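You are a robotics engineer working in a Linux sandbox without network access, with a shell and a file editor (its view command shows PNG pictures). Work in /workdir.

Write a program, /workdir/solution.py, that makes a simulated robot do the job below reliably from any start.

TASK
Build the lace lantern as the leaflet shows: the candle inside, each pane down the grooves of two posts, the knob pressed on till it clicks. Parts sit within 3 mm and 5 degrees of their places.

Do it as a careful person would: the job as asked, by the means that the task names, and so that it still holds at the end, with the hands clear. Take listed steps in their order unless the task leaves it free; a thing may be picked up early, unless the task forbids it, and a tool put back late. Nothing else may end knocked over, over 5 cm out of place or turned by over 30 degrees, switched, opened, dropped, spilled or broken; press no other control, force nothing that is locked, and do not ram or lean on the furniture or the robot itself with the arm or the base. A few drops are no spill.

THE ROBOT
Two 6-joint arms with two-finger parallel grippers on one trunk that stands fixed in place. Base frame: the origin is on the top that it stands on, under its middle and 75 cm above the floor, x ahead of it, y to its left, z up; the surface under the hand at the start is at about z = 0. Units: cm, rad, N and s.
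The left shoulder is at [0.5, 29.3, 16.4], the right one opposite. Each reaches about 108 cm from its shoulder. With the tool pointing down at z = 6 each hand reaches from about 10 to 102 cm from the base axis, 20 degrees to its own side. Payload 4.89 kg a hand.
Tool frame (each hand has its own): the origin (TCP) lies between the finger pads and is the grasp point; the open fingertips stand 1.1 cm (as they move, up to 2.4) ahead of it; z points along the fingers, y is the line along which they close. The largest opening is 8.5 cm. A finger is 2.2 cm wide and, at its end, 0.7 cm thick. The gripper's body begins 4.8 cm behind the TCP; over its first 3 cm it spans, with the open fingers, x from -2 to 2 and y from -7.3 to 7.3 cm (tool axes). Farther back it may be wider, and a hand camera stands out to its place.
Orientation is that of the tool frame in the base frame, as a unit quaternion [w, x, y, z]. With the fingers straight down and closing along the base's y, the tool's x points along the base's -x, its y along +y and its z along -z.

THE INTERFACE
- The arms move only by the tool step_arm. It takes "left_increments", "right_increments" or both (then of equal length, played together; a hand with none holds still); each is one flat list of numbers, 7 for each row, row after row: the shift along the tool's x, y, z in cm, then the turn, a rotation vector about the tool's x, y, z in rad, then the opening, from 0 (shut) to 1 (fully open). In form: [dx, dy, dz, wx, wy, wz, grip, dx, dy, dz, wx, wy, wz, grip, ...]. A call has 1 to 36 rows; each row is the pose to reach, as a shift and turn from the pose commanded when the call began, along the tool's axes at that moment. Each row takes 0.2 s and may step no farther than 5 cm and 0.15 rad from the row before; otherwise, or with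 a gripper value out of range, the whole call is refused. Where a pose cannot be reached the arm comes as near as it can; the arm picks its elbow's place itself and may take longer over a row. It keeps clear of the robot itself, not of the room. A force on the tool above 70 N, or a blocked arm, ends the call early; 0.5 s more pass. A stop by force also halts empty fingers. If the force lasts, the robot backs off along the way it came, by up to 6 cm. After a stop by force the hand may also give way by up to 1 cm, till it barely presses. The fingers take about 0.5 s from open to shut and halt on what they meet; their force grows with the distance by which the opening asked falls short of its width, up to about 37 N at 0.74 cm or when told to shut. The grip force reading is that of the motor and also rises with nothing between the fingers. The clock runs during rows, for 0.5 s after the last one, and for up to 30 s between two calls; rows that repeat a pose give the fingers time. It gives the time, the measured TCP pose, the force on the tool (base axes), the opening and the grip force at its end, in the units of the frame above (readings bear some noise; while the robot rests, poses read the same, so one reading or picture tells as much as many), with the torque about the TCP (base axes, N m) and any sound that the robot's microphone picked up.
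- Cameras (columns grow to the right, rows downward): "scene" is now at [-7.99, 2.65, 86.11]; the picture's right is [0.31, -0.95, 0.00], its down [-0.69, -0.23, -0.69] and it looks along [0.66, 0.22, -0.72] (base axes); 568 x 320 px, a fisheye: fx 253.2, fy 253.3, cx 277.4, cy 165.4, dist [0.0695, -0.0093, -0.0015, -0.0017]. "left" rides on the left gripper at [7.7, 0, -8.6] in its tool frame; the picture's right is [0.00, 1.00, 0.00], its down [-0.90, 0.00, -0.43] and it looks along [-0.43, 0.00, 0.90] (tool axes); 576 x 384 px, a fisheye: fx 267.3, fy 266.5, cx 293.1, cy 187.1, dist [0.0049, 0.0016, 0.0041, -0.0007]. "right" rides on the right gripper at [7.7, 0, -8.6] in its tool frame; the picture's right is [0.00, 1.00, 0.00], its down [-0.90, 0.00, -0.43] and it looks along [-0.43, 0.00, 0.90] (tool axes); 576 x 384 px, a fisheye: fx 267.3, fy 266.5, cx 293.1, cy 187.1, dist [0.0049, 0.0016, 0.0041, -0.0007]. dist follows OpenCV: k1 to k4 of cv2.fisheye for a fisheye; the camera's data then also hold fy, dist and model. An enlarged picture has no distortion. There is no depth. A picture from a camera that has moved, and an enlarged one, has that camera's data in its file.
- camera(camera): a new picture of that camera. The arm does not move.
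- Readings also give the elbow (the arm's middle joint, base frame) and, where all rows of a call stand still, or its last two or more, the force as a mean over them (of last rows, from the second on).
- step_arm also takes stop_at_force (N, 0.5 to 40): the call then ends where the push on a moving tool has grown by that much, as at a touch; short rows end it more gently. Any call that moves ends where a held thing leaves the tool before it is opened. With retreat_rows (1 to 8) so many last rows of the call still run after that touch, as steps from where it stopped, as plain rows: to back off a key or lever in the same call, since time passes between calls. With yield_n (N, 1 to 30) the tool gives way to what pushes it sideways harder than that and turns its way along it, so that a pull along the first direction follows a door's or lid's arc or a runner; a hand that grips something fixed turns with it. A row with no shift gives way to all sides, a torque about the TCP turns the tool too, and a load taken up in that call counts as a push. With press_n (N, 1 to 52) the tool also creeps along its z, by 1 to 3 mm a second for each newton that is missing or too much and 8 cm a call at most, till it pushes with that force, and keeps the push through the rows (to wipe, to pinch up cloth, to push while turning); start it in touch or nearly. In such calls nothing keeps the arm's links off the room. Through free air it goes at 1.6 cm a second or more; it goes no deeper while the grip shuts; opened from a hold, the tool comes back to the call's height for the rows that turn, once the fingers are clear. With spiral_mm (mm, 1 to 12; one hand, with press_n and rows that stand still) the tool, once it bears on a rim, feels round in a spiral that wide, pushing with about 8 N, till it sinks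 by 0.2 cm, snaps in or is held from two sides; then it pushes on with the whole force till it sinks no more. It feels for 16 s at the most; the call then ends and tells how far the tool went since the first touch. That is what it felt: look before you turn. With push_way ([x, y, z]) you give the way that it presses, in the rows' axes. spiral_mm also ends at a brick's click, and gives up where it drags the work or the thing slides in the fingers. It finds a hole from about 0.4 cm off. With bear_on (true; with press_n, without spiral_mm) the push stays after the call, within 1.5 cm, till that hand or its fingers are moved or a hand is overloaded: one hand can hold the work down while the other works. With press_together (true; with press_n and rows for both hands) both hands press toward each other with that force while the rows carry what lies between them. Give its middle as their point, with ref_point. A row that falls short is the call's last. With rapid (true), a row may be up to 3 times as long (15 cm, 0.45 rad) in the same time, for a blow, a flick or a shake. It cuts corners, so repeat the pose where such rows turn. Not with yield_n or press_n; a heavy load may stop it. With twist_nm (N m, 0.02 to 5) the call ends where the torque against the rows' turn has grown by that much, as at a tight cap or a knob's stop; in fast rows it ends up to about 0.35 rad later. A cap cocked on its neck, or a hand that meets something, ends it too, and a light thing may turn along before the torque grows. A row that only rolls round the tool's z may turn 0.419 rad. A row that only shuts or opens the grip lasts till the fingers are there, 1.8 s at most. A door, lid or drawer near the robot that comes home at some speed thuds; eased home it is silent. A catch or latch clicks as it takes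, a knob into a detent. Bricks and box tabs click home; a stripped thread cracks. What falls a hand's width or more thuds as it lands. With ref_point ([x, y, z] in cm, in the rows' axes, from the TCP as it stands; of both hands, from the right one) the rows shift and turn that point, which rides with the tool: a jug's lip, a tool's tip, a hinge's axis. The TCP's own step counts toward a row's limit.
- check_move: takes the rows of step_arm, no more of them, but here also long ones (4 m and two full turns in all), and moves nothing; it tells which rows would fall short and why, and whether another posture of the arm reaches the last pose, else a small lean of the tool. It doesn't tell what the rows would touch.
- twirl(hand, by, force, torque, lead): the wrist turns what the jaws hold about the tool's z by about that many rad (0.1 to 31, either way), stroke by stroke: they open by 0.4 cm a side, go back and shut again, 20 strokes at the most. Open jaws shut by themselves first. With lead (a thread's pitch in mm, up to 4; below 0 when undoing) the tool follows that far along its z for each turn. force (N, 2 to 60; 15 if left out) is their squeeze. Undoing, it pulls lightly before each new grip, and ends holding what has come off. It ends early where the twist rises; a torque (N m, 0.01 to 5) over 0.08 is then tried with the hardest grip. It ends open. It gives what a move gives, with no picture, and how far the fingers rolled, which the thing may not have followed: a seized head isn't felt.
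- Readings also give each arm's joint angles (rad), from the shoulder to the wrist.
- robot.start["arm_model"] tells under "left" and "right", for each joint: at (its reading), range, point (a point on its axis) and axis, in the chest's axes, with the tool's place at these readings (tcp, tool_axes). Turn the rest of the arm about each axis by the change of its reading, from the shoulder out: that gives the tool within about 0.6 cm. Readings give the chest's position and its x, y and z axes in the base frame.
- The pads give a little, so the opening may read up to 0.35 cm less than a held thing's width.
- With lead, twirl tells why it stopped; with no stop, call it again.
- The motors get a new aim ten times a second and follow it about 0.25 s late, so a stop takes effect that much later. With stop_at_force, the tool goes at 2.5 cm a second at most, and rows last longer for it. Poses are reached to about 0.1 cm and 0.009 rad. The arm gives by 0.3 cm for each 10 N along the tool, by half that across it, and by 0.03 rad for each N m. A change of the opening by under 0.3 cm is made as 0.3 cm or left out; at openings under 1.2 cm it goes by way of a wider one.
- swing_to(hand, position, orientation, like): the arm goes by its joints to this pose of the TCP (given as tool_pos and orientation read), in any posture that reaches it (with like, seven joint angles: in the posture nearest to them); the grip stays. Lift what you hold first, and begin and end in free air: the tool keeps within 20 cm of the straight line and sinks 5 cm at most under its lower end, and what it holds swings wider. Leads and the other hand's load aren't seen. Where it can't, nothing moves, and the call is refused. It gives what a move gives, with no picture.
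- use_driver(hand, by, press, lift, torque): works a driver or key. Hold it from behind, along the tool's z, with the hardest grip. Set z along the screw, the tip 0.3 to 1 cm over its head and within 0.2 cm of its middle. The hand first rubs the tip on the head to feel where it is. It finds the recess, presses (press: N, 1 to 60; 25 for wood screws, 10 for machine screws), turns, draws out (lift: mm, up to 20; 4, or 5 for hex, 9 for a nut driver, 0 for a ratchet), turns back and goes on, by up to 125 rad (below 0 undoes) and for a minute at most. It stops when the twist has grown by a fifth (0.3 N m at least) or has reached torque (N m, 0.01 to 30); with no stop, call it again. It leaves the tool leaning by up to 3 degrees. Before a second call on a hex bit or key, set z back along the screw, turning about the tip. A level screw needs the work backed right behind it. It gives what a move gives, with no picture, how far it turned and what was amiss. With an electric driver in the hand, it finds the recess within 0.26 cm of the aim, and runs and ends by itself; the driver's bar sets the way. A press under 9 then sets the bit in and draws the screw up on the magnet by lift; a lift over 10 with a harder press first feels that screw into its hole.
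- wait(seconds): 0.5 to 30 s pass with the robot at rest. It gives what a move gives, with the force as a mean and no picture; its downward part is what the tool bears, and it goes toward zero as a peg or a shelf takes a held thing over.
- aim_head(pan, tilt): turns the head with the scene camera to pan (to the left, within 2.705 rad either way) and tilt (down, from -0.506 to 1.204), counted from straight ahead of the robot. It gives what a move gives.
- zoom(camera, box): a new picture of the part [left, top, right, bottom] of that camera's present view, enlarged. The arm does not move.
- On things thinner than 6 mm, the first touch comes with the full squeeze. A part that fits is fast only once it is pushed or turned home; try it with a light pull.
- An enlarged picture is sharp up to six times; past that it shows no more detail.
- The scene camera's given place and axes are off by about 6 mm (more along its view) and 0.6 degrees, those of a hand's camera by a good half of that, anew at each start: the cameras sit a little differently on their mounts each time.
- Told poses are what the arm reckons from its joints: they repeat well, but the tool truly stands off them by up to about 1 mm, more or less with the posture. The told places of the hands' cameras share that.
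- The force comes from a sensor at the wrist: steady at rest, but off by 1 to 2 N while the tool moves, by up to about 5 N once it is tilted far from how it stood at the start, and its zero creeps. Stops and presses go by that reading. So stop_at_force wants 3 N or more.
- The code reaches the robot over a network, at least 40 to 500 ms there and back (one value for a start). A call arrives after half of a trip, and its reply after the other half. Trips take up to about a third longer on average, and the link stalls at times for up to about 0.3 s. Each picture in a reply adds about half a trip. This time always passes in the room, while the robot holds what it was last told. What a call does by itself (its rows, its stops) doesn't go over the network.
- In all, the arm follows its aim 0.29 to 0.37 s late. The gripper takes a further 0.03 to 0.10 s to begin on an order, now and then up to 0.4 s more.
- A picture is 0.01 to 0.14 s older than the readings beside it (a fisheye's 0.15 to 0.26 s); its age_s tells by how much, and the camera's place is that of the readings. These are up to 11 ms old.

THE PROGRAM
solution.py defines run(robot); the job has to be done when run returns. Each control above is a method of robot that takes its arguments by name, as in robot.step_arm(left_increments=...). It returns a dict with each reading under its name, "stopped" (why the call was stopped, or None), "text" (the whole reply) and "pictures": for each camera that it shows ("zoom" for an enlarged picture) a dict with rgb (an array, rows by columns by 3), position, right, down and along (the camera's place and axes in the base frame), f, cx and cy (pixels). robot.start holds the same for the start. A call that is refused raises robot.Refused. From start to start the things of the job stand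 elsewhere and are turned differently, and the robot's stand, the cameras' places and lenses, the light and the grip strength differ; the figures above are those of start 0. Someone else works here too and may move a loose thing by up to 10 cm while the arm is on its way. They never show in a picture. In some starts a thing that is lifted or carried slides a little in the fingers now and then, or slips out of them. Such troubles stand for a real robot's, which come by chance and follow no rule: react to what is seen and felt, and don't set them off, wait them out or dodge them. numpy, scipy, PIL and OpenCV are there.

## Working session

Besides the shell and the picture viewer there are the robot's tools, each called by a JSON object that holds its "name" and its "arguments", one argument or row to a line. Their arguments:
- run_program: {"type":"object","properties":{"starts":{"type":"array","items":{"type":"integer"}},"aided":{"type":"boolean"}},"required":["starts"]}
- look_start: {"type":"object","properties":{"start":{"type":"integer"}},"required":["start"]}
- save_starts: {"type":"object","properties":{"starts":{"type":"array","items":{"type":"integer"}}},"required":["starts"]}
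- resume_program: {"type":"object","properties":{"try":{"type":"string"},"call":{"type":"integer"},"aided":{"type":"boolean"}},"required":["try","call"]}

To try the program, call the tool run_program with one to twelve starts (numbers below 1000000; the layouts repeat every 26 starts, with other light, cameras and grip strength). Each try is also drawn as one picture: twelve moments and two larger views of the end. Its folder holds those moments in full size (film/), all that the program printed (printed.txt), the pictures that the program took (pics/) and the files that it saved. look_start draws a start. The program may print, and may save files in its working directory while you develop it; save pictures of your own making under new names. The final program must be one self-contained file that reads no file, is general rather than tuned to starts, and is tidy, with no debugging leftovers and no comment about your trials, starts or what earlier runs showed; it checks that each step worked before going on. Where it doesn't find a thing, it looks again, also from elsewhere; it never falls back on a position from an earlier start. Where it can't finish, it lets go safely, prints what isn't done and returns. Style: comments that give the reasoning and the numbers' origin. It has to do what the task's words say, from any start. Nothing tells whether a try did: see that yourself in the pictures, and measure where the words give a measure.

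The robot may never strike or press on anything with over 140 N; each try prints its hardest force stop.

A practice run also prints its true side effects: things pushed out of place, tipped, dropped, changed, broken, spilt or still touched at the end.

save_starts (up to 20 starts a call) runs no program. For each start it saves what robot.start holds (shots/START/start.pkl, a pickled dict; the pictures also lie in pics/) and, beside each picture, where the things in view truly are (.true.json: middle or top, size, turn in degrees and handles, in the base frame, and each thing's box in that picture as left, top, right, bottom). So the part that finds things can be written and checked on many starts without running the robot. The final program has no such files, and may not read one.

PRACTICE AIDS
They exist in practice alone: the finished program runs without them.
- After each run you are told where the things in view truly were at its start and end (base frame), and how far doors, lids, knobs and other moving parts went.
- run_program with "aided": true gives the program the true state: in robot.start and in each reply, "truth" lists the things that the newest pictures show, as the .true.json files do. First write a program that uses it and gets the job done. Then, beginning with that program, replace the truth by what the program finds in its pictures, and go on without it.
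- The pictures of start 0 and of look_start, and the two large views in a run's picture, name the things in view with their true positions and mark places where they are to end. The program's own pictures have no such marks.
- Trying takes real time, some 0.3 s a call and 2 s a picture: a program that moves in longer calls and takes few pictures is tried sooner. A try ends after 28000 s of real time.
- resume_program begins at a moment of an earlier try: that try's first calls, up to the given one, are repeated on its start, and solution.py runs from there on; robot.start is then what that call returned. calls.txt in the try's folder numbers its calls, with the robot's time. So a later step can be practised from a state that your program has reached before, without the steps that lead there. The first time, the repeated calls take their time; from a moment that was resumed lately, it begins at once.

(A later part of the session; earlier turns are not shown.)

```bash
cd /workdir/dev; cat p4_reach.py p5_find.py | tail -c +29001
```

```text
TABLE[0, 0])[..., 1::-1] / CELL)
        afloat = np.clip(np.abs(over).min(1) - (1.0 if kind is ROOF else 0.2), 0, 3)
        inside = np.mean(np.clip(-over, 0, 1), 1) + 0.3 * np.maximum(-world[..., 2].min(1), 0)
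        return total - 0.15 * afloat - inside - 0.004 * np.linalg.norm(positions[:, :2] - spot, axis=1)

    seeds = [np.zeros((0, 3))]
    for view, votes in looks:
        pixels = np.argwhere(votes > 0.5)[:, ::-1]
        if len(pixels):
            lifts = chance.uniform(0, kind.height / 2 + 1, 2000) + np.maximum(chance.uniform(-20, 20, 2000), 0)
            aside = chance.normal(0, 4 if kind is FRAME else 0.3, (2000, 3)) * (1, 1, 0)    # a frame's middle is empty
            seeds.append(view.on_plane(chance.choice(pixels, 2000), lifts) + aside)
    seeds, found = np.vstack(seeds), []
    seeds = seeds[allowed(seeds)]
    for tip in (0, QUARTER, np.pi)[:2 if kind is FRAME else 3] if len(seeds) else ():
        spins = chance.integers(4, size=len(seeds)) * QUARTER, chance.uniform(0, 2 * np.pi, len(seeds))
        turns = Rotation.from_euler("zyz", np.c_[spins[0], np.full(len(seeds), tip), spins[1]])
        best = np.argsort(-score(seeds, turns))[:10]
        positions, turns = seeds[best], turns[best]
        for size in np.geomspace(1, 0.06, 20):
            steps = chance.normal(0, size, (len(best), 30, 6)) * (0.8, 0.8, 0.5, 0.12, 0.12, 0.25)
            steps[:, 0] = 0
            moved = (positions[:, None] + steps[..., :3]).reshape(-1, 3)
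            turned = Rotation.from_rotvec(steps[..., 3:].reshape(-1, 3)) * turns[np.repeat(np.arange(len(best)), 30)]
            scores = score(moved, turned).reshape(len(best), 30)
            winners = scores.argmax(1) + 30 * np.arange(len(best))
            positions, turns = moved[winners], turned[winners]
        found += [(value, pose(position, turn) @ pose(-kind.height / 2 * UP))
                  for value, position, turn in zip(scores.max(1), positions, turns.as_rotvec())]
    return [T for value, T in sorted(found, key=lambda entry: -entry[0]) if value > 0.15]


def locate_tumbled(piece, views, others, reach):
    """Fits all six freedoms of a part, from up to `reach` cm off, to several views. Returns the worst view's fit."""
    first, frame, around = piece.T, pose(piece.middle()), screens_of(others)

    def place(x):
        piece.T = frame @ pose(x[:3], x[3:]) @ inverse(frame) @ first
        return [piece.T] * len(views)

    scale, x = np.mean([view.pixels_per_cm(frame[:3, 3]) for view in views]), np.zeros(6)
    for spread in np.geomspace(max(0.6 * reach * scale, 1.5), np.hypot(0.7, 0.02 * scale), 5):
        place(x)
        matches = [Match(view, piece.kind.shape, piece.T, 2 * spread + 1.5, around) for view in views]
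        x, _ = settle(matches, place, x, np.repeat([reach, reach / 2], 3), spread, 3)
    return min(agreement([piece], view, around) for view in views)


def table_colour(view):
    """The table top's log ratios of red and of blue to green: it is the commonest brown before the robot."""
    points = TABLE[::4, ::4].reshape(-1, 3)
    points = points[np.linalg.norm(points - (30, 0, 0), axis=1) < 70]
    log = np.log(sample(view.smooth, view.project(points[view.shows(points)])) + 4)
    ratios = log[:, [0, 2]] - log[:, [1]]
    brown = np.all(np.abs(ratios - (0.32, -0.29)) < 0.14, axis=1)
    return np.median(ratios[brown], axis=0) if brown.sum() > 20 else np.array([0.3, -0.27])


def table_corner(wood):
    """The pose of the table's far right corner, where the walls meet: x points ahead along the right
    wall. It is the corner that takes in the most cells seen as wood (above 0) and the fewest seen as
    something else; those count less, as things on the table aren't wood either."""
    points, votes = TABLE[::2, ::2].reshape(-1, 3), np.clip(wood[::2, ::2].ravel(), -0.15, 1)
    best = -np.inf, None
    for yaw in np.radians(np.arange(-40, 41)):
        local = points @ level(0, 0, 0, yaw)[:3, :3]
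        total = np.histogram2d(local[:, 0], -local[:, 1], np.arange(-160, 161), weights=votes)[0].cumsum(0).cumsum(1)
        ahead, right = np.unravel_index(total.argmax(), total.shape)
        if total.max() > best[0]:
            best = total.max(), level(0, 0, 0, yaw) @ pose((ahead - 159, 159 - right, 0))
    return best[1]
```

```bash
cd /workdir/dev; cat p6_arm.py
```

```text
# --------------------------------------------------------------------------
# The robot: arms and cameras
# --------------------------------------------------------------------------

class Trouble(Exception):
    """A step didn't go as planned; the robot looks again and has another go."""


class Stuck(Exception):
    """The job can't go on."""


# The camera mast between the arms: foot, bracket, leaning pole, and the stretch that elbows must give a wide berth.
MAST = [rod(np.zeros(3), 6 * UP, 4.6), block((-10, -2.8, 6), (7.4, 2.8, 11.5)),
        rod(np.array([0.0, 0, 11]), np.array([-10.0, 0, 83]), 4.5),
        rod(np.array([-7.0, 0, 38]), np.array([-9.0, 0, 56]), 7.0)]


class Arm:
    def __init__(self, robot, name):
        self.robot, self.name = robot, name
        root = np.add(robot.start["chest position"], robot.start["arm_model"][name]["point"][0])
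        self.linkage = Linkage(1 if name == "right" else -1, root)
        self.note(robot.start)
        self.aim = self.T                   # the pose last commanded, from which rows are counted
        self.opening = self.width           # the opening asked of the fingers
        self.load, self.hold = None, None   # the piece in the hand and its pose in the tool frame
        self.grasp = self.held_width = self.partner = self.camera = None
        self.heard = ""                     # sounds picked up during its moves

    def note(self, reply):
        w, x, y, z = reply[self.name + "_orientation"]
        self.T = pose(reply[self.name + "_tool_pos"], Rotation.from_quat([x, y, z, w]).as_rotvec())
        self.q = np.delete(reply[self.name + "_joint angles"], 2)
        self.width = reply[self.name + "_width"]
        self.force = np.array(reply[self.name + "_contact_force"])
        self.reply = reply

    def rows(self, poses):
        grip = min(self.opening / FULL_OPENING, 1.0)
        steps = [inverse(self.aim) @ T for T in poses]
        return {self.name + "_increments": [float(v) for T in steps for v in (*T[:3, 3], *turn_of(T), grip)]}

    def play(self, poses, checked=False, **options):
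        """Runs one row for each pose. Returns why the robot stopped short, if it did."""
        poses = list(poses)
        while poses:
            # A call takes 36 rows, and its turns have to stay under half a turn.
            turned = np.cumsum([0] + [np.linalg.norm(turn_of(inverse(a) @ b)) for a, b in zip(poses, poses[1:36])])
            count = int(np.sum(turned < 2.8))
            try:
                if checked and not self.can(poses[:count]):
                    raise Trouble(f"the {self.name} arm can't take that way")
                self.note(self.robot.step_arm(**self.rows(poses[:count]), **options))
            except self.robot.Refused as refusal:
                raise Trouble(f"a move was refused ({refusal})") from None
            self.reckon([self.aim, *poses[:count]])
            self.heard += f" {self.reply.get('heard', '')}"
            if self.load:
                self.mind_load()
            if self.reply["stopped"]:
                return self.reply["stopped"]
            poses = poses[count:]
        return None

    def mind_load(self):
        """Keeps track of the part in the hand. If it slips out, the fingers may yet catch a thin tip on its top."""
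        piece = self.load
        piece.T = self.T @ self.hold
        if self.width > 0.6 * self.held_width and "left the tool" not in (self.reply["stopped"] or ""):
            return
        self.note(self.robot.wait(seconds=1.0))
        print(f"   slipped, width {self.width}")
        if self.width < 0.15:
            piece.astray, self.load = True, None
            raise Trouble(f"the {piece.kind.name} left the fingers")
        if self.width < 0.6 * self.held_width:
            # The kit's tips are about 1 cm tall; the next look at the hand measures how far it has really sunk.
            sunk = piece.points()[:, 2].max() - carry(self.T, fingertip(self.width) * UP)[2] - 0.8
            piece.T, self.held_width = shifted(piece.T, -sunk * UP), self.width
            self.hold = inverse(self.T) @ piece.T
        raise Trouble(f"the {piece.kind.name} has slid in the fingers")

    def reckon(self, poses):
        """Keeps track of the commanded pose. The tool comes to rest within 1 mm of it, now on this side
        and now on that, so a single reading only nudges the estimate."""
        if self.reply["stopped"]:
            way = np.vstack([between(a, b, 12) for a, b in zip(poses, poses[1:])])
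            poses = [way[np.linalg.norm(way[:, :3, 3] - self.T[:3, 3], axis=1).argmin()]]
        off = inverse(poses[-1]) @ self.T
        near = np.linalg.norm(off[:3, 3]) < 0.3 and np.linalg.norm(turn_of(off)) < 0.02
        reset = "now the measured" in (self.reply["stopped"] or "")
        self.aim = between(poses[-1], self.T, 6)[1] if near and not reset else self.T

    def follow(self, legs):
        """Travels along legs of joint rows, easing into and out of each."""
        pace, poses = 3.5 if self.load else 4.5, []
        for leg in legs:
            way = self.linkage.chain(leg)[0]
            # Rows needed: within the limits of 5 cm and 0.15 rad, and with no joint turning much faster.
            effort = np.cumsum([0] + [max(np.linalg.norm(b[:3, 3] - a[:3, 3]) / pace,
                                          np.linalg.norm(turn_of(inverse(a) @ b)) / 0.135, np.abs(turn).max() / 0.16)
                                      for a, b, turn in zip(way, way[1:], np.diff(leg, axis=0))])
            if effort[-1] > 0.01:
                count = int(np.ceil(effort[-1])) + 2
                speed = np.minimum(np.minimum(np.arange(count, 0, -1), np.arange(count) + 1) / 3, 1)
                marks = np.cumsum(speed) / speed.sum() * effort[-1]
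                poses += list(self.linkage.chain(np.column_stack([np.interp(marks, effort, j) for j in leg.T]))[0])
        if poses:
            self.expect(self.play(poses, checked=True), poses[-1])

    def can(self, poses):
        """Whether the controller, which also keeps the robot clear of itself, would follow these poses."""
        rows = self.rows(poses)
        turns = np.reshape(rows[self.name + "_increments"], (-1, 7))[:, 3:6]
        jumps = np.flatnonzero(np.linalg.norm(np.diff(turns, axis=0), axis=1) > 3)
        rows = self.rows(poses[:jumps[0] + 1]) if len(jumps) else rows
        return "fall short" not in self.robot.check_move(**rows)["text"]

    def expect(self, stopped, T):
        if stopped or np.linalg.norm(self.T[:3, 3] - T[:3, 3]) > 1.5:
            raise Trouble(f"the {self.name} arm stopped short ({stopped})")

    def line(self, T, pace):
        move = inverse(self.aim) @ T
        rows = max(np.linalg.norm(move[:3, 3]) / pace, np.linalg.norm(turn_of(move)) / 0.08)
        return list(between(self.aim, T, 2 + int(rows))[1:])

    def go(self, T, pace=2.0):
        """A straight move, at `pace` cm a row, and a row at rest for the arm to settle."""
        self.expect(self.play(self.line(T, pace) + [T]), T)

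    def feel(self, T, force, pace):
        """A straight move that ends at a touch. Returns whether it did."""
        return bool(self.play(self.line(T, pace), stop_at_force=force))

    def grip(self, opening):
        self.opening = opening
        self.play([self.aim])

    def screens(self):
        """The arm as it hides things from another camera."""
        middles, radii = self.linkage.spheres(self.q, hand_spheres(self.width))
        feet = [self.linkage.root * (1, 1, share) for share in (0, 0.3, 0.6, 1.1)]
        return Balls(np.vstack([middles[0], feet]), np.r_[radii + 0.5, np.full(4, 7.4)])

    def own_screens(self):
        """The arm as it hides things from its own camera: its inner links, the palm, and each finger's pad and links."""
        balls, tip, half = self.screens(), fingertip(self.width), self.width / 2
        inner = np.r_[:sum(LINK_SPHERES[:3]), -4:0]
        screens = [Balls(balls.middles[inner], balls.radii[inner]), Solid.box((-2, -4, -9), (1.5, 4, -5.3)).moved(self.T)]
        for T in (self.T, self.T @ pose(turn=(0, 0, np.pi))):
            screens += [Solid.box((-1.15, half + 0.03, tip - 3.9), (1.15, half + 1.1, tip + 0.05)).moved(T),
                        Solid.box((-2.0, half + 0.3, -9), (2.0, 7.5, tip - 3.6)).moved(T)]
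        return screens


class Camera:
    """The head's camera, or that of `arm`."""

    def __init__(self, robot, name, arms, arm=None):
        self.robot, self.name, self.arms, self.arm = robot, name, arms, arm
        self.mount = np.eye(4)      # how it truly sits, from how it is told to
        self.trust = 0.0            # how well that explains the pictures of the fingers, from 0 to 1
        self.in_tool = inverse(arm.T) @ View(robot.start["pictures"][name]).told if arm else None
        self.table = None
        self.wide = self.dress(robot.start["pictures"][name])
        self.table = self.wide.table = table_colour(self.wide)

    def dress(self, picture):
        if self.arm:
            # The told places of tool and camera each err by 1 mm with the posture, but the two are fixed together.
            picture = {**picture, "position": (self.arm.T @ self.in_tool)[:3, 3]}
        view = View(picture, self.mount)
        view.table = self.table
        view.screens = [arm.screens() for arm in self.arms if arm is not self.arm]
        view.screens += self.arm.own_screens() if self.arm else []
        view.screens += [Balls(np.linspace((0, 0, 0), (-8, 0, 66), 16), np.full(16, 4.6)),
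                         Solid.box((-10, -2.8, 6), (7.4, 2.8, 11.5))]
        return view

    def picture(self):
        self.wide = self.dress(self.robot.camera(camera=self.name)["pictures"][self.name])
        return self.wide

    def lens(self, T):
        """The wide view's geometry with the tool at T."""
        self.wide.told = T @ self.in_tool
        self.wide.remount(self.mount)
        return self.wide

    def zoom(self, points, margin):
        """An enlarged picture of these points, with `margin` cm around them."""
        wide = self.lens(self.arm.T) if self.arm else self.wide
        pixels = wide.project(points)
        edge = margin * wide.pixels_per_cm(points.mean(0)) + 6
        middle = np.clip((pixels.min(0) + pixels.max(0)) / 2, 48, wide.size - 48)
        # Under 96 px, a box is enlarged beyond the six times that add detail.
        half = np.clip((pixels.max(0) - pixels.min(0)) / 2 + edge, 48, 230)
        box = np.r_[np.maximum(middle - half, 0), np.minimum(middle + half, wide.size)]
        return self.robot.zoom(camera=self.name, box=[int(v) for v in box])["pictures"]["zoom"]

    def enlarge(self, points, margin):
        return self.dress(self.zoom(points, margin))

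    def calibrate(self):
        """Finds how a hand's camera truly sits, from pictures of the wide open fingers.

        It is told only within some 4 mm, and sockets take a post from 1.5 mm off."""
        T, pads = self.arm.T, Piece(PADS, self.arm.T)
        both = View(self.zoom(pads.points(), 0.3))
        locate([pads], both, T, (0.9, 0.9, 0.9, 0, 0, 0), (), (0, 0, 0, 0.01, 0.01, 0.01))
        self.mount = inverse(both.told) @ T @ inverse(pads.T) @ both.told
        points = PADS.shape.points
        views = [View(self.zoom(carry(T, points[side * points[:, 1] > 0]), 0.4)) for side in (-1, 1)]

        def place(x):
            for view in views:
                view.remount(pose(x[:3], x[3:]))
            return [T, T]

        x = np.r_[self.mount[:3, 3], turn_of(self.mount)]
        for spread in (4, 2, 1):
            place(x)
            matches = [Match(view, PADS.shape, T, 2 * spread + 2) for view in views]
            x, _ = settle(matches, place, x, [0.5] * 3 + [0.01] * 3, spread)
        self.mount = pose(x[:3], x[3:])
        self.trust = min(match.misfit(T, 2.0)[1].mean() for match in matches)
```

```bash
cd /workdir/dev; cat p7_room.py
```

```text
# --------------------------------------------------------------------------
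# The room: what stands where, how to find it, and how to get about
# --------------------------------------------------------------------------

def points_of(pieces):
    return np.vstack([piece.points() for piece in pieces])


class Room:
    def __init__(self, robot):
        self.robot = robot
        self.arms = [Arm(robot, "left"), Arm(robot, "right")]
        for arm, partner in zip(self.arms, self.arms[::-1]):
            arm.partner, arm.camera = partner, Camera(robot, arm.name, self.arms, arm)
        self.head = Camera(robot, "scene", self.arms)
        self.pieces = []
        # Large things come first: once found, they rule out false hunches for the small ones.
        self.missing = [stock(kind, np.eye(4)) for kind in (LEAFLET, BASE, FRAME, RACK, BOARD, ROOF, CANDLE, CUP, KNOB)]
        self.wood = np.zeros(TABLE.shape[:2], np.float32)
        self.seen = np.zeros(TABLE.shape[:2], bool)
        self.corner = None
        self.unsure = []        # groups seen only in part or by the head's camera, which errs by up to 2 cm
        self.doubted = []       # where a thing was thought to be, and wasn't
        self.ghost = []         # the boxes of the thing being looked for: it may be there after all
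        self.chance = np.random.default_rng(0)

    def all(self, kind):
        return [piece for piece in self.pieces if piece.kind is kind]

    def others(self, pieces):
        return [piece for piece in self.pieces if piece not in pieces]

    def group(self, piece):
        """What moves along if the piece is moved: its holder, and then the parts in that."""
        holder = piece.holder or piece
        return [holder] + [other for other in self.pieces if other.holder is holder]

    def lantern(self):
        return self.group(self.all(BASE)[0])

    def area(self, points=TABLE):
        """Which points lie over the table and within the arms' reach. It ends at the walls and just behind the arms."""
        local, roots = (carry(inverse(self.corner), p) for p in (points, [arm.linkage.root for arm in self.arms]))
        inside = (local[..., 0] < 0) & (local[..., 1] > 0) & (local[..., 0] > roots[:, 0].min() - 8)
        return inside & (np.linalg.norm(points - (20, 0, 0), axis=-1) < 72)

    # ---- looking for things

    def survey(self):
        for arm in self.arms:
            arm.camera.calibrate()
        # This tilt takes in the table from the arms' feet to the top of the leaflet.
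        self.robot.aim_head(pan=0.0, tilt=1.1)
        self.scan(self.head)
        self.search()

    def scan(self, camera):
        """Looks for all that is missing in one wide picture, and checks each hunch in an enlarged one."""
        view = camera.picture()
        for group in list(self.unsure) if camera.arm else ():
            if self.in_plain_view(group, view):
                self.forget(group)
                if not self.try_at(group, camera, 5 if group[0].kind is RACK else 2.5):
                    self.doubted.append(group[0].T[:2, 3])
                    self.seen[:] = False
        free = uncovered(view, self.pieces)
        wood = (2 * view.colour("wood") - 1).astype(np.float32) * free
        self.wood += sample(wood, view.project(TABLE)) * (TABLE[..., 0] > 0)
        self.corner = table_corner(self.wood)
        for group in list(self.missing):
            for T in hunches(group, view, free, self.area()):
                move_together(group, T @ inverse(group[0].T))
                # Colour alone may be a slot off on a rack or board, and some way off on the leaflet.
                if self.try_at(group, camera, 5 if group[0].kind in (RACK, BOARD, LEAFLET) else 2):
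                    free = uncovered(view, self.pieces)
                    break
        self.mark_seen(view)

    def in_plain_view(self, group, view):
        """Whether a view shows nearly all of a group, and steeply enough to tell where it stands."""
        points = points_of(group)
        return view.shows(points, screens_of(self.others(group))).mean() > 0.8 and unit(view.eye - points.mean(0))[2] > 0.55

    def mark_seen(self, view):
        """A cell counts as seen when a thing on it, some 4 cm across, would have shown."""
        self.seen |= cv2.erode(sample(uncovered(view, self.all(LEAFLET)), view.project(TABLE)), np.ones((9, 9))) > 0.5

    def try_at(self, group, camera, reach):
        """Whether a missing group lies within `reach` cm of its poses; if so, it is entered where it is."""
        for _ in range(2):
            hunch, view = group[0].T, camera.enlarge(points_of(group), reach + 0.5)
            fit = locate_standing(group, view, reach, self.pieces)
            # At the rim of the search, a better fit may lie just beyond it.
            if fit < 0.35 or np.linalg.norm((group[0].T - hunch)[:3, 3]) < 0.7 * reach:
                break
            self.lay_flat(group)
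        # The edges have to agree; colour, which a glint can spoil, makes up for a middling fit. Other round
        # yellow things fit the cup by up to 0.5, and a place where a close look has failed needs more still.
        doubted = any(np.linalg.norm(group[0].T[:2, 3] - spot) < 3 for spot in self.doubted)
        least = 0.54 if group[0].kind is CUP or doubted and group[0].kind is not KNOB else 0.45
        print(f"   try {group[0].kind.name} {camera.name} fit {fit:.2f} plain {self.in_plain_view(group, view)} at {group[0].T[:2, 3]}")
        if fit < least or fit < 0.58 and fit + 0.4 * coloured(group, view, self.pieces) < 0.68:
            return False
        self.lay_flat(group)
        if group[0].kind is not LEAFLET and not (camera.arm and self.in_plain_view(group, view)):
            self.unsure.append(group)
        self.pieces, self.ghost = self.pieces + group, []
        self.missing.remove(group)
        return True

    def search(self, spot=None):
        """Looks from new places with the hands' cameras until everything has been seen well, first of all
        near `spot`. What no such look takes in is left to the close look before it is handled."""
        views = []
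        for look in range(16):
            if not self.missing and (not self.unsure or look > 7):
                break
            if look in (6, 11):
                self.seen[:] = False        # a glint may have disguised it: look at everything from other sides
            with contextlib.suppress(Trouble):
                camera = self.new_vantage(spot, views[-2:])
                self.scan(camera)
                views.append(camera.wide.eye)
            if self.missing and look % 2:
                self.scan(self.head)
        self.unsure = []
        if self.missing:
            raise Stuck("can't find the " + " or the ".join(group[0].kind.name for group in self.missing))

    def new_vantage(self, spot, earlier):
        """Moves a hand's camera to where it shows much of what is unsure and of the table not yet seen,
        if possible away from the `earlier` places. Returns that camera."""
        cells = TABLE[::6, ::6][(self.area() & ~self.seen & bool(self.missing or not self.unsure))[::6, ::6]]
        middle = np.mean([piece.T[:2, 3] for piece in self.pieces] or [(30, 0)], 0) if spot is None else spot
        worth = np.exp(-np.linalg.norm(cells[:, :2] - middle, axis=1) / (20 if spot is None else 8))
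        worth *= 3 / max(worth.sum(), 1e-9)
        corners = [list(itertools.product(*zip(points.min(0), points.max(0)))) for points in map(points_of, self.unsure)]
        targets = np.vstack([cells, *corners])
        # The shoulders sweep low enough to hit posts and panes, so they hardly turn till those are found.
        turn = 1.3 if self.all(BOARD) and self.all(RACK) else 0.02
        options = []
        for arm in self.arms:
            clearance, home = self.clearance(arm), arm.q
            allowed = np.minimum(clearance.spare(home), 0)
            for _ in range(150):
                lean, dip, swivel = self.chance.uniform((-0.7, -0.5, 1.1), (0.6, 0.5, 2.0))
                elbow = self.chance.uniform(1.1, 1.9) - lean
                q = np.array([home[0] + self.chance.uniform(-turn, turn), lean, elbow, lean + elbow - dip, swivel,
                              self.chance.uniform(-2.8, 2.8)])
                (T,), _ = arm.linkage.chain(q)
                # Above the leaflet's height the hand is also clear of what isn't known yet.
                if T[2, 3] < 31 or not arm.linkage.sound(q) or np.any(clearance.spare(q) < allowed - 0.1):
                    continue
                lens = arm.camera.lens(T)
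                balls, radii = arm.linkage.spheres(q, hand_spheres(arm.width)[2:])
                apart = np.r_[:sum(LINK_SPHERES[:4]), sum(LINK_SPHERES):len(radii)]
                lens.screens = [Balls(balls[0, apart], radii[apart] + 1), arm.partner.screens()]
                shown = lens.shows(targets, screens_of(self.all(LEAFLET))) & (unit(lens.eye - targets)[:, 2] > 0.6)
                gain = worth @ shown[:len(cells)] + np.sum(shown[len(cells):].reshape(-1, 8).mean(1) ** 4)
                fresh = min([np.linalg.norm((lens.eye - eye)[:2]) / 30 for eye in earlier] + [1])
                options.append((fresh * gain / (1 + 0.08 * np.abs(q - home).sum()), arm, clearance, q))
        for _, arm, clearance, q in sorted(options, key=lambda option: -option[0])[:25]:
            legs = clearance.route(arm.q, q, 10)
            if legs:
                with contextlib.suppress(Trouble):
                    arm.follow(legs)
                    return arm.camera
        raise Trouble("no arm can move to look")

    def refind(self, group, camera):
        """Finds pieces that aren't where they were thought to be, beginning with the camera at hand."""
        self.doubted.append(group[0].T[:2, 3])
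        self.forget(group)
        self.seen[:] = False
        if not self.try_at(group, camera, 11):
            self.scan(camera)
        if self.missing:
            self.scan(self.head)
        self.search(self.doubted[-1])

    def forget(self, group):
        self.pieces, self.ghost = self.others(group), [b for piece in group for b in piece.blocks()]
        self.unsure = [other for other in self.unsure if other[0] is not group[0]]
        self.missing.append(group)

    def seek(self, piece, camera):
        """Finds a part that may have fallen and lie any way up: by its colour, then by its edges from two
        sides. The first look is with `camera`, where that is."""
        kind, others, spot = piece.kind, self.others([piece]), piece.middle()[:2]
        heights, wide, close, wrong = relief(others), [], [], []

        def allowed(points):
            apart = [np.linalg.norm(points - middle, axis=1) > 3 for middle in wrong]
            return np.all([self.area(points), *apart], axis=0)

        def guesses(looks):
            return [Piece(kind, T) for T in tumbled_hunches(kind, looks, heights, spot, allowed, self.chance)]

        self.seen[:] = False
        for look in range(14):
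            if look:
                camera = self.new_vantage(spot, [view.eye for view, _ in wide[-2:]])
            view = camera.picture()
            wide.append((view, unexplained(view, kind, others, self.area)))
            rough = guesses(wide[-1:])
            if not rough:
                self.mark_seen(view)
                continue
            spot, self.seen[:] = rough[0].middle()[:2], False
            view = camera.enlarge(rough[0].points(), 3)
            close.append((view, unexplained(view, kind, others, self.area)))
            close = [(view, votes) for view, votes in close if view.shows(rough[0].points()).mean() > 0.6]
            if len(close) < 2:
                continue
            views = [view for view, _ in close[-2:]]
            fits = [(locate_tumbled(guess, views, others, 0.4), guess.T) for guess in guesses(close[-2:])]
            fit, T = max(fits, key=lambda entry: entry[0], default=(0, None))
            print(f"   seek {kind.name} close {len(close)} fit {fit:.2f} {_fmt(rough[0].T)} {T is not None and _fmt(T)}")
            if fit > 0.42:
                piece.T, piece.holder, piece.astray = T, None, False
                return
            if len(close) > 3:
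                wrong, close = wrong + [rough[0].middle()], []
        raise Stuck(f"can't find the {kind.name} again")

    # ---- getting about

    def obstacles(self, arm, without=(), partner=True):
        walls = [block((0, -50, -5), (50, 250, 150), self.corner), block((-250, -50, -5), (50, 0, 150), self.corner)]
        blocks = [block((-100, -150, -10), (150, 150, 0)), *walls, *MAST, arm.partner.linkage.foot, *self.ghost]
        blocks += [b for piece in self.pieces if piece not in without and piece is not arm.load for b in piece.blocks()]
        return blocks + (arm.partner.linkage.blocks(arm.partner.q) if partner else [])

    def clearance(self, arm, extra=()):
        """For travel as things stand."""
        load = carry(arm.hold, arm.load.kind.points) if arm.load else np.zeros((0, 3))
        widths = [arm.width] if arm.load else [arm.width, arm.opening]
        return Clearance(arm.linkage, self.obstacles(arm) + list(extra), widths, TRAVEL_MARGIN, load)

    def route(self, arm, goal, insist):
        """An arm's way to a posture, or None. If it may `insist`, the other arm is first moved off that way."""
        clearance = self.clearance(arm)
        legs = clearance.route(arm.q, goal, 20 + 40 * insist)
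        if legs is None and insist:
            clearance.boxes = Boxes(self.obstacles(arm, partner=False))
            legs = clearance.route(arm.q, goal)
            if legs:
                self.make_way(arm.partner, np.vstack(legs), insist=False)
        return legs

    def travel(self, arm, T):
        goal = arm.linkage.joints(T)
        legs = None if goal is None else self.route(arm, goal[0], True)
        if legs is None:
            raise Trouble(f"the {arm.name} arm has no clear way")
        arm.follow(legs)

    def make_way(self, arm, path, extra=(), insist=True):
        """Moves an idle arm off the joint rows `path` that its partner is to take, and off the boxes `extra`."""
        middles, radii = arm.partner.linkage.spheres(path[::1 + len(path) // 150], hand_spheres(FULL_OPENING))

        def gap(q):
            return (Boxes(arm.linkage.blocks(q)).distances(middles).min(axis=(0, 2)) - radii).min()

        parked = self.clearance(arm, extra)
        if gap(arm.q) > 4 and not (extra and parked.spare(arm.q)[..., -1 - len(extra):-1].min() < 0):
            return
        parked.boxes, options = Boxes(self.obstacles(arm, partner=False) + list(extra)), []
        for heading, lean, bend in itertools.product(np.arange(-1.6, 2.85, 0.2), (-0.75, -0.45, -0.1, 0.25),
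                                                     (1.2, 1.5, 1.8)):
            for roll in (arm.q[5], 0.0):
                q = np.array([heading, lean, bend - lean, bend, np.pi / 2, roll])
                if arm.linkage.chain(q)[0][0, 2, 3] > 29 and arm.linkage.sound(q) and parked.spare(q).min() > 0:
                    if gap(q) > 2:
                        options.append((4 * max(9 - gap(q), 0) + np.abs(q - arm.q) @ (3, 2, 2, 0, 0, 0.5), q))
                    break
        postures, now = [q for _, q in sorted(options, key=lambda option: option[0])], self.clearance(arm)
        # Where the arms bar each other's ways, the other one has to step aside first.
        tries = [(q, False) for q in postures if now.spare(q).min() > 0][:30] + [(q, True) for q in postures[:6] * insist]
        for q, firmly in tries:
            with contextlib.suppress(Trouble):
                legs = self.route(arm, q, firmly)
                if legs:
                    return arm.follow(legs)
        raise Trouble(f"the {arm.name} arm can't make way")

    @staticmethod
    def lay_flat(pieces):
        """Sets a group back onto the table top, which a fit in one picture lets it leave a little."""
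        T = pieces[0].T
        move_together(pieces, level(*T[:2, 3], 0, yaw_of(T)) @ inverse(T))
```

```bash
cd /workdir/dev; cat p8_plan.py
```

```text
# --------------------------------------------------------------------------
# Planning: which arm takes which part, how, and to which seat
# --------------------------------------------------------------------------

class Grasp:
    """The tool's pose T in a part's frame. The pinch lies `reach` ahead of the TCP, and the fingertips
    `bite` beyond it. Drawn back by `back`, the fingertips are 1.5 cm clear of the part."""

    def __init__(self, kind, width, pinch, lean, bite, cost):
        self.reach, self.cost = fingertip(width) - bite, cost
        self.T = pinch @ fingers_down((0, 0, 0), 0, lean) @ pose((0, 0, -self.reach))
        points = carry(inverse(self.T), kind.points)
        self.back = fingertip(width) - points[np.abs(points[:, 0]) < 3, 2].min() + 1.5


class Step:
    """One picture of the leaflet: how its parts are taken and where they go.

    pinches: points between the pads, in the part's frame; floor: how far down the part the fingertips go;
    width: the part's width there; gap: the open fingers' room on each side; rise: the lift that frees it
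    from its store; hover: the height over its seat at which it is lined up; entered: the height under which
    it can only be in its guide; seats: its poses in the base's frame, with all turns that count as the same."""

    def __init__(self, kind, pinches, floor, width, gap, rise, hover, entered, seats):
        self.kind, self.width, self.rise, self.seats = kind, width, rise, seats
        self.hover, self.entered = hover, entered
        self.opening = min(width + 2 * gap, FULL_OPENING)
        depth = pinches[0][2, 3] - floor
        # A leaning pad dips one corner (1.1 cm out, rounded by 0.4 cm), so it bites less and holds less surely.
        bites = {lean: min(depth, 0.4 + (depth - 0.4 - 0.7 * abs(np.sin(lean))) / np.cos(lean))
                 for lean in (0, -0.25, 0.25, -0.5, 0.5, -0.8, 0.8)}
        self.grasps = [Grasp(kind, width, pinch, lean, bite, 16 * abs(lean))
                       for pinch in pinches for lean, bite in bites.items()]
        # A part on its side is taken with the fingers halfway between its axis and upright, their lowest
        # corner 1.5 mm over the table. Turning the hand about their closing line then stands it up.
        self.side_grasps = [Grasp(kind, width, pinch, lean, 0.4 + (width / 2 - 0.55 - 0.7 * np.cos(lean)) / abs(np.sin(lean)),
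                                  16 * abs(lean - np.copysign(0.8, lean)))
                            for pinch in pinches for lean in (-0.6, 0.6, -0.8, 0.8, -1.0, 1.0)]


def turns(count, T=np.eye(4)):
    return [level(0, 0, 0, 2 * np.pi * index / count) @ T for index in range(count)]


def raised(z):
    return pose((0, 0, z))


STEPS = [
    Step(CUP, turns(12, raised(1.4)), floor=0.66, width=4.8, gap=1.2, rise=3, hover=1.5, entered=0.36,
         seats=turns(12, raised(1.65))),
    Step(CANDLE, turns(12, raised(3.1)), floor=1.4, width=3.8, gap=1.2, rise=3, hover=2.3, entered=0.6,
         seats=turns(12, raised(2.4))),
    Step(POST, turns(4, raised(11.6)), floor=9.7, width=1.8, gap=0.9, rise=4, hover=2.5, entered=0.8,
         seats=turns(4, pose((-PITCH, -PITCH, 0.7)))),
    Step(PANE, turns(2, raised(10.0)), floor=8.1, width=0.3, gap=0.85, rise=5, hover=13.7, entered=4.0,
         seats=[T @ flip for T in turns(4, pose((0, -PITCH, BASE_TOP))) for flip in turns(2)]),
    Step(FRAME, [T @ flip for T in turns(4, pose((0, PITCH, 0.8))) for flip in turns(2)], floor=0.13, width=2.6,
         gap=1.1, rise=3, hover=2.2, entered=0.5, seats=turns(4, raised(POST_TOP))),
    Step(ROOF, turns(8, raised(5.3)), floor=4.25, width=2.6, gap=1.2, rise=3, hover=2.0, entered=0.45,
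         seats=turns(4, raised(14.5))),
    Step(KNOB, turns(12, raised(2.0)), floor=0.5, width=2.75, gap=1.2, rise=3, hover=2.0, entered=0.55,
         seats=turns(12, raised(20.5))),
]
STEP_OF = {step.kind: step for step in STEPS}
FAR = 7.0       # the first look at a part is from this much farther back, to take in its surroundings
ABOVE = 3.0     # and the first look at its seat from this much above the hover, in case it has slid down


class Seat:
    """Where a part is to be put: at `place` in the frame of `holder`, or with none, on the bare table."""

    def __init__(self, holder, place, hover):
        self.holder, self.place, self.hover = holder, place, hover

    def pose(self):
        return self.holder.T @ self.place if self.holder else self.place


class Plan:
    """`path` holds the joint rows that the arm will pass, for the other arm to keep off."""

    def __init__(self, arm, piece, grasp, seat, path):
        self.arm, self.piece, self.grasp, self.seat, self.path = arm, piece, grasp, seat, path
        self.step = STEP_OF[piece.kind]

    def likeness(self, arm, piece, grasp, seat):
        """What it costs to try again with this much in common, if this plan has failed."""
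        return (arm is self.arm) * (3 + 2 * (piece is self.piece) + 3 * np.allclose(grasp.T, self.grasp.T) +
                                    3 * np.allclose(seat.place, self.seat.place))


class Planner:
    def __init__(self, room):
        self.room = room
        self.builders, self.last_arm = room.arms, None
        self.failed = []            # the plans that have failed since the last success

    def loose(self, step):
        return [piece for piece in self.room.all(step.kind) if not piece.built_in()]

    def free_seats(self, step, holder):
        if holder.kind is BASE:
            places, hover = step.seats, step.hover
        else:
            places, hover = [place @ T for place in holder.kind.holds[1] for T in turns(4 if step.kind is POST else 2)], step.rise - 1.5
        taken = [piece.place[:3, 3] for piece in self.room.group(holder)[1:] if piece.kind is step.kind]
        return [Seat(holder, place, hover) for place in places
                if not any(np.allclose(place[:3, 3], spot) for spot in taken)]

    def pickups(self, arm, piece, blocks):
        """The grasps by which an arm can take a piece, or already holds it, with their costs and joint rows."""
        step = STEP_OF[piece.kind]
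        if arm.load:
            arm.grasp.T = inverse(arm.hold)
            return [(arm.grasp, 0, arm.q[None])] if arm.load is piece else []
        clearance, found = Clearance(arm.linkage, blocks, [step.width, step.opening], 0.08), []
        for grasp in step.grasps if tilt_of(piece.T) < 0.9 else step.side_grasps:
            T = piece.T @ grasp.T
            cost, rows = clearance.rating([T @ raised(-grasp.back - FAR), T @ raised(-grasp.back), T,
                                           shifted(T, step.rise * UP)])
            if rows is not None:
                found.append((grasp, cost + grasp.cost, rows))
        return found

    def plan(self, arms, pieces, seats, extra=()):
        """The easiest way for one of the arms to take one of the pieces to one of the seats, or None.

        While it picks up, it also keeps off the boxes `extra`."""
        options = []
        for arm, piece in itertools.product(arms, pieces):
            step, rated = STEP_OF[piece.kind], {}
            blocks = self.room.obstacles(arm, [piece], partner=False)
            clearance = Clearance(arm.linkage, blocks, [step.width, step.opening], 0.08)
            for (grasp, cost, pick), seat in itertools.product(self.pickups(arm, piece, blocks + list(extra)), seats):
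                T = seat.pose() @ grasp.T
                key = tuple(np.rint(100 * T).ravel())
                if key not in rated:
                    rated[key] = clearance.rating([shifted(T, z * UP) for z in (seat.hover + ABOVE, seat.hover / 2, 0)])
                put_cost, put = rated[key]
                if put is not None:
                    # Turning the wrist and changing arms take time.
                    effort = abs(put[0, 5] - pick[0, 5]) + np.abs(pick[0] - arm.q) @ (1, 1, 1, 0, 0, 1)
                    total = cost + put_cost + 0.3 * effort + 3 * (arm is not self.last_arm)
                    total += sum(plan.likeness(arm, piece, grasp, seat) for plan in self.failed)
                    options.append((total, arm, piece, grasp, seat, blocks, pick, put))
        options.sort(key=lambda option: option[0])
        for _, arm, piece, grasp, seat, blocks, pick, put in options[:40]:
            load, width = carry(inverse(grasp.T), piece.kind.points), STEP_OF[piece.kind].width
            legs = Clearance(arm.linkage, blocks, [width], TRAVEL_MARGIN, load).route(pick[-1], put[0], 15)
            if legs:
                return Plan(arm, piece, grasp, seat, np.vstack([pick, *legs, put]))
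        return None

    def to_lantern(self, step, arms, extra=()):
        seats = self.free_seats(step, self.room.all(BASE)[0])
        return self.plan([arm for arm in arms if arm in self.builders], self.loose(step), seats, extra)

    def rehearse(self):
        """Plans the whole build. Returns the plans, and the pieces for which there is none."""
        before = [(piece, piece.T, piece.holder, piece.place) for piece in self.room.pieces]
        plans, awkward, last_arm, base = [], [], self.last_arm, self.room.all(BASE)[0]
        for step in STEPS:
            for _ in self.loose(step):
                plan = self.to_lantern(step, self.builders)
                if plan:
                    plans.append(plan)
                    plan.piece.seat(base, plan.seat.place)
                    self.last_arm = plan.arm
                else:
                    awkward.append(self.loose(step)[0])
                    awkward[-1].seat(base, self.free_seats(step, base)[0].place)
        for piece, *state in before:
            piece.T, piece.holder, piece.place = state
        self.last_arm = last_arm
        return plans, awkward

    def finished_lantern(self):
        T = self.room.all(BASE)[0].T
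        return [block((-6.5, -6.5, 0), (6.5, 6.5, 16.5), T), block((-3, -3, 0), (3, 3, 24), T)]

    def bare_spots(self, piece):
        """Places on the table with room for a piece: the roomiest first, and those on its way to the lantern."""
        room, radius = self.room, np.linalg.norm(piece.kind.points[:, :2], axis=1).max()
        bare = cv2.blur((room.wood > 0).astype(np.float32), (int(2 * (radius + 1) / CELL),) * 2) > 0.93
        spots = TABLE[::5, ::5][(bare & room.area())[::5, ::5]]
        fixtures = [b for other in room.others([piece]) for b in other.blocks()] + MAST[:2]
        gaps = Boxes(fixtures + [arm.linkage.foot for arm in room.arms]).distances(spots + 2 * UP).min(1) - radius
        halfway = (piece.T + room.all(BASE)[0].T)[:3, 3] / 2
        costs = 3 * np.maximum(6 - gaps, 0) + 0.2 * np.linalg.norm(spots - halfway, axis=1)
        return [spots[index] for index in np.argsort(costs) if gaps[index] > 1.5]

    def relay(self, piece, arms, onward=True):
        """A plan that puts a piece down where, if `onward`, a building arm can take it up again."""
        room, step = self.room, STEP_OF[piece.kind]
        stores = [other for other in room.pieces if other.kind.holds[0] is piece.kind]
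        if stores:
            return None if piece.holder in stores else self.plan(arms, [piece], self.free_seats(step, stores[0]))
        home, held = piece.T, [(arm, arm.load) for arm in room.arms]
        for spot in self.bare_spots(piece)[:60]:
            seats = [Seat(None, level(*spot, yaw_of(home)) @ T, 1.5) for T in turns(12)]
            for arm in room.arms:
                arm.load = None
            piece.T = seats[0].place
            rest = self.to_lantern(step, self.builders, self.finished_lantern()) if onward else None
            piece.T = home
            for arm, load in held:
                arm.load = load
            if not onward or rest and rest.grasp.cost < 5:
                plan = self.plan(arms, [piece], seats)
                if plan:
                    return plan
        return None
```

```bash
cd /workdir/dev; cat p8_job.py
```

```text
# --------------------------------------------------------------------------
# The job
# --------------------------------------------------------------------------

# Where a part lands on the rim of its seat, the next tries are this far aside: a socket takes it from 0.15 cm off.
NUDGES = [(0, 0), (0, 0), (0.13, 0.13), (-0.13, -0.13), (0.13, -0.13), (-0.13, 0.13),
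          (0.3, 0), (-0.3, 0), (0, 0.3), (0, -0.3)]


class Job:
    def __init__(self, robot):
        self.room = Room(robot)
        self.planner = Planner(self.room)

    # ---- looking closely

    def inspect(self, arm, group, reach):
        """Measures a thing at rest, or one stored part, with a hand's camera. If it has gone, finds it anew."""
        room, piece = self.room, group[0]
        view = arm.camera.enlarge(points_of(group), reach + 0.5)
        tumbled = not piece.holder and not piece.stands()
        if piece.holder:
            fit = locate_stored(piece, view, room.others(group))
        elif tumbled:
            fit = locate_tumbled(piece, [view], room.others(group), 0.12)
        else:
            fit = locate_standing(group, view, reach, room.others(group))
            room.lay_flat(group)
        # On bare wood, or on other things, outlines fit by 0.3 at the most.
        if fit < 0.4:
            if tumbled:
                piece.astray = True
            else:
                room.refind(room.group(piece), arm.camera)
            raise Trouble(f"the {piece.kind.name} isn't where it was")
        return view

    def face(self, post, view):
        """Turns a post's pose by the quarters that bring its grooves where the picture shows them."""
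        first, fits = post.T, []
        for T in turns(4):
            post.T = first @ T
            fit = locate([post], view, post.T, (0.1, 0.1, 0, 0, 0, 0), self.room.others([post]), (0, 0, 0, 0, 0, 0.03))
            fits.append((fit, post.T, post.place @ T if post.holder else None))
        _, post.T, post.place = max(fits, key=lambda fit: fit[0])

    def sight(self, plan, reach):
        """Measures the part in the hand and its holder in one picture, so that the camera's errors cancel."""
        room, arm, piece, holder = self.room, plan.arm, plan.piece, plan.seat.holder
        group = room.group(holder) if holder else []
        view = arm.camera.enlarge(points_of(group + [piece]), 1.5)
        if locate_held(piece, view, arm.T @ raised(arm.grasp.reach), group) < 0.3:
            piece.T = arm.T @ arm.hold
            raise Trouble(f"the {piece.kind.name} doesn't show in the hand")
        arm.hold = inverse(arm.T) @ piece.T
        # Sunk in the fingers, it only leaves the hand higher up; turned or moved aside, it needs a new plan.
        aside = (inverse(arm.hold) - arm.grasp.T)[:2, 3]
        if np.linalg.norm(aside) > 1 or np.linalg.norm(turn_of(arm.hold @ arm.grasp.T)) > 0.15:
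            raise Trouble(f"the {piece.kind.name} has turned in the fingers")
        shown = exposure(group, view, screens_of(room.others(group))) if holder else 0
        if shown > 0.6:
            before = holder.T
            fit = follow_up(group, view, holder.T, [(reach, reach, 0, 0, 0, reach / 20)], room.others(group),
                            (0.1, 0.1, 0, 0, 0, 0.005))
            # The lantern fits by 0.46 or more where it is, and by up to 0.38 along two of its edges alone.
            if fit < 0.42:
                move_together(group, before @ inverse(holder.T))
                # Just over the seat, the part and its shadow cover too much for a poor fit to mean anything.
                if shown > 0.9 and reach > 0.5:
                    room.refind(group, arm.camera)
                    raise Trouble(f"the {holder.kind.name} isn't where it was")

    def outlook(self, plan):
        """A tool pose over the seat, or some way aside where the load would hide the holder from the camera."""
        room, arm = self.room, plan.arm
        T = self.over(plan, plan.seat.hover + ABOVE)
        for aside in (0, 3, -5, 6, -9) if plan.seat.holder else ():
            candidate = shifted(T, aside * unit(T[:3, 0] * (1, 1, 0)))
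            lens = arm.camera.lens(candidate)
            lens.screens = Piece(plan.piece.kind, candidate @ arm.hold).solids()
            if exposure(room.group(plan.seat.holder), lens, []) > 0.9 and (
                    not aside or room.clearance(arm).rating([candidate])[1] is not None):
                return candidate
        return T

    def confirm(self, arm, piece):
        """Whether a part that has been let go shows within 3 mm and 5 degrees of where it was put."""
        room, group = self.room, self.room.group(piece)
        view = arm.camera.enlarge(points_of(group), 1.0)
        if piece.holder:
            locate(group, view, group[0].T, (0.3, 0.3, 0, 0, 0, 0.02), room.others(group))
        meant, play = piece.T, (0.15, 0.15, 0.15, 0.03, 0.03, 0.05 if piece.kind.period else 0)
        fit = locate([piece], view, pose(piece.middle()), np.zeros(6), room.others([piece]), play)
        there, piece.T = piece.lies_at(meant), meant
        print(f"   confirm {piece.kind.name} fit {fit:.2f} {there}")
        return fit > 0.35 and there

    # ---- handling

    @staticmethod
    def over(plan, height, aside=(0, 0)):
        """The tool pose that holds the part so high over its seat."""
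        return plan.seat.pose() @ pose((*aside, height)) @ inverse(plan.arm.hold)

    def fetch(self, plan, replan):
        """Takes up a part. `replan` chooses the grasp again once the part has been seen from near by."""
        room, arm, step = self.room, plan.arm, plan.step
        room.make_way(arm.partner, plan.path)
        arm.opening = step.opening
        room.travel(arm, plan.piece.T @ plan.grasp.T @ raised(-plan.grasp.back - FAR))
        group = room.group(plan.piece)
        # A row of panes also fits fairly well one slot farther on, so the search spans that.
        view = self.inspect(arm, group, 5.0 if group[0].kind is RACK else 2.0)
        for post in (piece for piece in group if piece.kind is POST):
            self.face(post, view)
        plan = replan()
        if plan is None:
            raise Trouble(f"the {step.kind.name} needs another plan")
        piece, grasp = plan.piece, plan.grasp
        room.make_way(arm.partner, plan.path)
        room.travel(arm, piece.T @ grasp.T @ raised(-grasp.back))
        self.inspect(arm, [piece], 0.6)

        T = piece.T @ grasp.T
        arm.go(T @ raised(1 - grasp.back))
        if arm.feel(T, 8, 0.5):
            arm.go(T @ raised(-grasp.back))
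            raise Trouble(f"the fingers met something on their way to the {step.kind.name}")
        arm.grip(0.0)
        # The pads give by up to 0.35 cm.
        if not step.width - min(0.45, 0.7 * step.width) < arm.width < step.width + 0.3:
            arm.grip(step.opening)
            arm.go(T @ raised(-grasp.back))
            raise Trouble(f"the fingers missed the {step.kind.name}")
        arm.load, arm.grasp, arm.hold, arm.held_width = piece, copy.copy(grasp), inverse(grasp.T), arm.width
        way = piece.T[:3, 2] if piece.holder else UP
        piece.holder = None
        arm.go(shifted(arm.aim, step.rise * way), 0.8)
        return plan

    def lower(self, plan, aside, allowance):
        """Feels a part down into its seat. Returns whether it has gone home, to within `allowance`."""
        arm, piece, hover = plan.arm, plan.piece, plan.seat.hover

        def proud():
            return piece.T[2, 3] - plan.seat.pose()[2, 3]

        arm.go(self.over(plan, hover - 0.3, aside), 0.5)
        # A long way down the grooves may go faster between its entry and its end.
        stages = [(hover - 2.5, 6, 0.2), (2.0, 8, 0.45)] if hover > 5 else []
        for height, force, pace in stages + [(-0.8, 6, 0.2)]:
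            if arm.feel(self.over(plan, height, aside), force, pace):
                break
        else:
            arm.go(self.over(plan, hover, aside), 0.5)
            raise Trouble(f"nothing bears the {piece.kind.name} where it should stand")
        print(f"   touched {piece.kind.name} proud {proud():.2f} aside {aside} force {arm.force}")
        if proud() > min(plan.step.entered, hover - 1.2):
            return False
        if piece.kind is KNOB and plan.seat.holder:
            # Push fits want up to 30 N, and at that the arm gives by 0.9 cm.
            arm.heard = ""
            arm.feel(self.over(plan, -1.3, aside), 32, 0.08)
            return "snap" in arm.heard or "click" in arm.heard
        if proud() > 0.2:
            arm.feel(self.over(plan, -0.5, aside), 8, 0.15)
            print(f"   pushed proud {proud():.2f} force {arm.force}")
        return proud() < allowance

    def release(self, arm):
        step, arm.load = STEP_OF[arm.load.kind], None
        arm.grip(step.opening)
        arm.go(arm.aim @ raised(-arm.grasp.back - 1), 1.2)

    def deliver(self, plan):
        """Brings the part in the hand to its seat and lets it go there."""
        room, arm, piece, seat = self.room, plan.arm, plan.piece, plan.seat
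        room.make_way(arm.partner, plan.path)
        room.travel(arm, self.outlook(plan))
        self.sight(plan, 1.0)
        if arm.feel(self.over(plan, seat.hover), 10, 0.5):
            arm.go(shifted(arm.aim, 2 * UP))
            raise Trouble(f"the {piece.kind.name} met something above its seat")
        arm.go(self.over(plan, seat.hover))
        for attempt, aside in enumerate(NUDGES):
            self.sight(plan, 0.3)
            # A part that stops a little high may have sunk in the fingers on its way, which the next look shows.
            # If it does so again, its height is measured wrongly, and the look after letting go has to tell.
            if self.lower(plan, aside, 0.45 if attempt else 0.25):
                break
            arm.go(self.over(plan, seat.hover, aside), 0.5)
        else:
            raise Trouble(f"the {piece.kind.name} doesn't go home")
        self.release(arm)
        piece.T, piece.holder, piece.place = seat.pose(), seat.holder, seat.place
        if not self.confirm(arm, piece):
            piece.astray = True
            raise Trouble(f"the {piece.kind.name} doesn't show in its place")

    def carry_out(self, plan, replan):
        self.planner.last_arm = plan.arm
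        try:
            plan = plan if plan.arm.load else self.fetch(plan, replan)
            self.deliver(plan)
        except Trouble:
            self.planner.failed.append(plan)
            raise
        self.planner.failed = []

    # ---- the whole

    def free_to_act(self):
        """The arm that still holds a part, or else both."""
        return [arm for arm in self.room.arms if arm.load] or self.room.arms

    def relay(self, piece):
        """Moves a part to where a building arm can take it."""
        plan = self.planner.relay(piece, self.free_to_act())
        if plan is None:
            raise Trouble(f"no arm can bring the {piece.kind.name} to the lantern")
        self.carry_out(plan, lambda: self.planner.relay(piece, [plan.arm]))

    def next_step(self):
        return next((step for step in STEPS if self.planner.loose(step)), None)

    def build_on(self):
        """Does the leaflet's next step for one part."""
        step, arms = self.next_step(), self.free_to_act()
        if step is None:
            return
        plan = self.planner.to_lantern(step, arms)
        if plan is None:
            self.relay(arms[0].load or self.room.chance.choice(self.planner.loose(step)))
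        else:
            self.carry_out(plan, lambda: self.planner.to_lantern(step, [plan.arm]))

    def recover(self, piece):
        """Finds a part that has left the fingers or doesn't show where it was put. It may lie in a seat all the same."""
        room, step = self.room, STEP_OF[piece.kind]
        arm = min(room.arms, key=lambda arm: np.linalg.norm(arm.T[:3, 3] - piece.middle()))
        if not arm.load:
            self.raise_hand(arm)
            arm.grip(step.opening)
        piece.holder = None
        room.seek(piece, arm.camera)
        if piece.stands():
            room.lay_flat([piece])
        for holder in (other for other in room.pieces if other.kind is BASE or other.kind.holds[0] is piece.kind):
            for seat in self.planner.free_seats(step, holder):
                # Only a knob that has clicked is fast, so that one is always put on again.
                if piece.lies_at(seat.pose()) and piece.kind is not KNOB:
                    return piece.seat(holder, seat.place)

    def persist(self, action):
        """Repeats an action till it goes through, first finding whatever a failed try has lost."""
        for _ in range(8):
            try:
                self.room.search()
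                for piece in [piece for piece in self.room.pieces if piece.astray]:
                    self.recover(piece)
                return action()
            except Trouble as trouble:
                reason = str(trouble)
                print(f"Trying again: {reason}.")
        raise Stuck(reason)

    def prepare(self):
        """An arm whose shoulder would sweep through the lantern doesn't build. It hands over what the
        other can't reach, and stands aside while it still can."""
        room, planner = self.room, self.planner
        middle = room.all(BASE)[0].T[:2, 3]
        planner.builders = [arm for arm in room.arms
                            if np.linalg.norm(middle - arm.linkage.root[:2]) > SHOULDER_SWEEP + 10.5]
        plans, awkward = planner.rehearse()
        for piece in awkward:
            with contextlib.suppress(Stuck):        # seen from near by, it may yet prove to be within reach
                self.persist(lambda: self.planner.relay(piece, self.free_to_act()) and self.relay(piece))
        path = np.vstack([plan.path for plan in (planner.rehearse()[0] if awkward else plans)])
        for arm in room.arms:
            if arm not in planner.builders:
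                self.persist(lambda: room.make_way(arm, path, planner.finished_lantern()))

    def build(self):
        # Thirteen parts, and some to spare for relays.
        for _ in range(25):
            if self.next_step() is None:
                return
            self.persist(self.build_on)
        raise Stuck("the parts don't stay in their places")

    def let_go(self, arm):
        """Puts down what a hand still holds: in its store or on bare table, or else right below."""
        with contextlib.suppress(Trouble):
            plan = self.planner.relay(arm.load, [arm], onward=False)
            if plan:
                self.deliver(plan)
        if arm.load:
            with contextlib.suppress(Trouble):
                arm.feel(shifted(arm.aim, -(arm.load.points()[:, 2].min() + 0.5) * UP), 4, 0.3)
                self.release(arm)

    def raise_hand(self, arm):
        """Takes a hand well clear of what is under it."""
        for away in (12 * UP, 7 * UP, -7 * arm.T[:3, 2]):
            T = shifted(arm.aim, away)
            rows = arm.linkage.joints(between(arm.aim, T, 8))
            if rows is not None and self.room.clearance(arm).passes(rows):
                with contextlib.suppress(Trouble):
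                    return arm.follow([rows])

    def undone(self):
        return [step.kind.name for step in STEPS
                if sum(piece.built_in() and not piece.astray for piece in self.room.all(step.kind)) <
                (4 if step.kind in (POST, PANE) else 1)]

    def run(self):
        try:
            self.room.survey()
            self.prepare()
            self.build()
        except (Stuck, Trouble) as reason:
            for arm in self.room.arms:
                if arm.load:
                    self.let_go(arm)
            print(f"Stopped: {reason}.")
        if self.planner.last_arm:
            self.raise_hand(self.planner.last_arm)
        undone = self.undone()
        print(f"Not built in: {', '.join(undone)}." if undone else "The lantern is built, and the knob has clicked.")


def run(robot):
    Job(robot).run()
```

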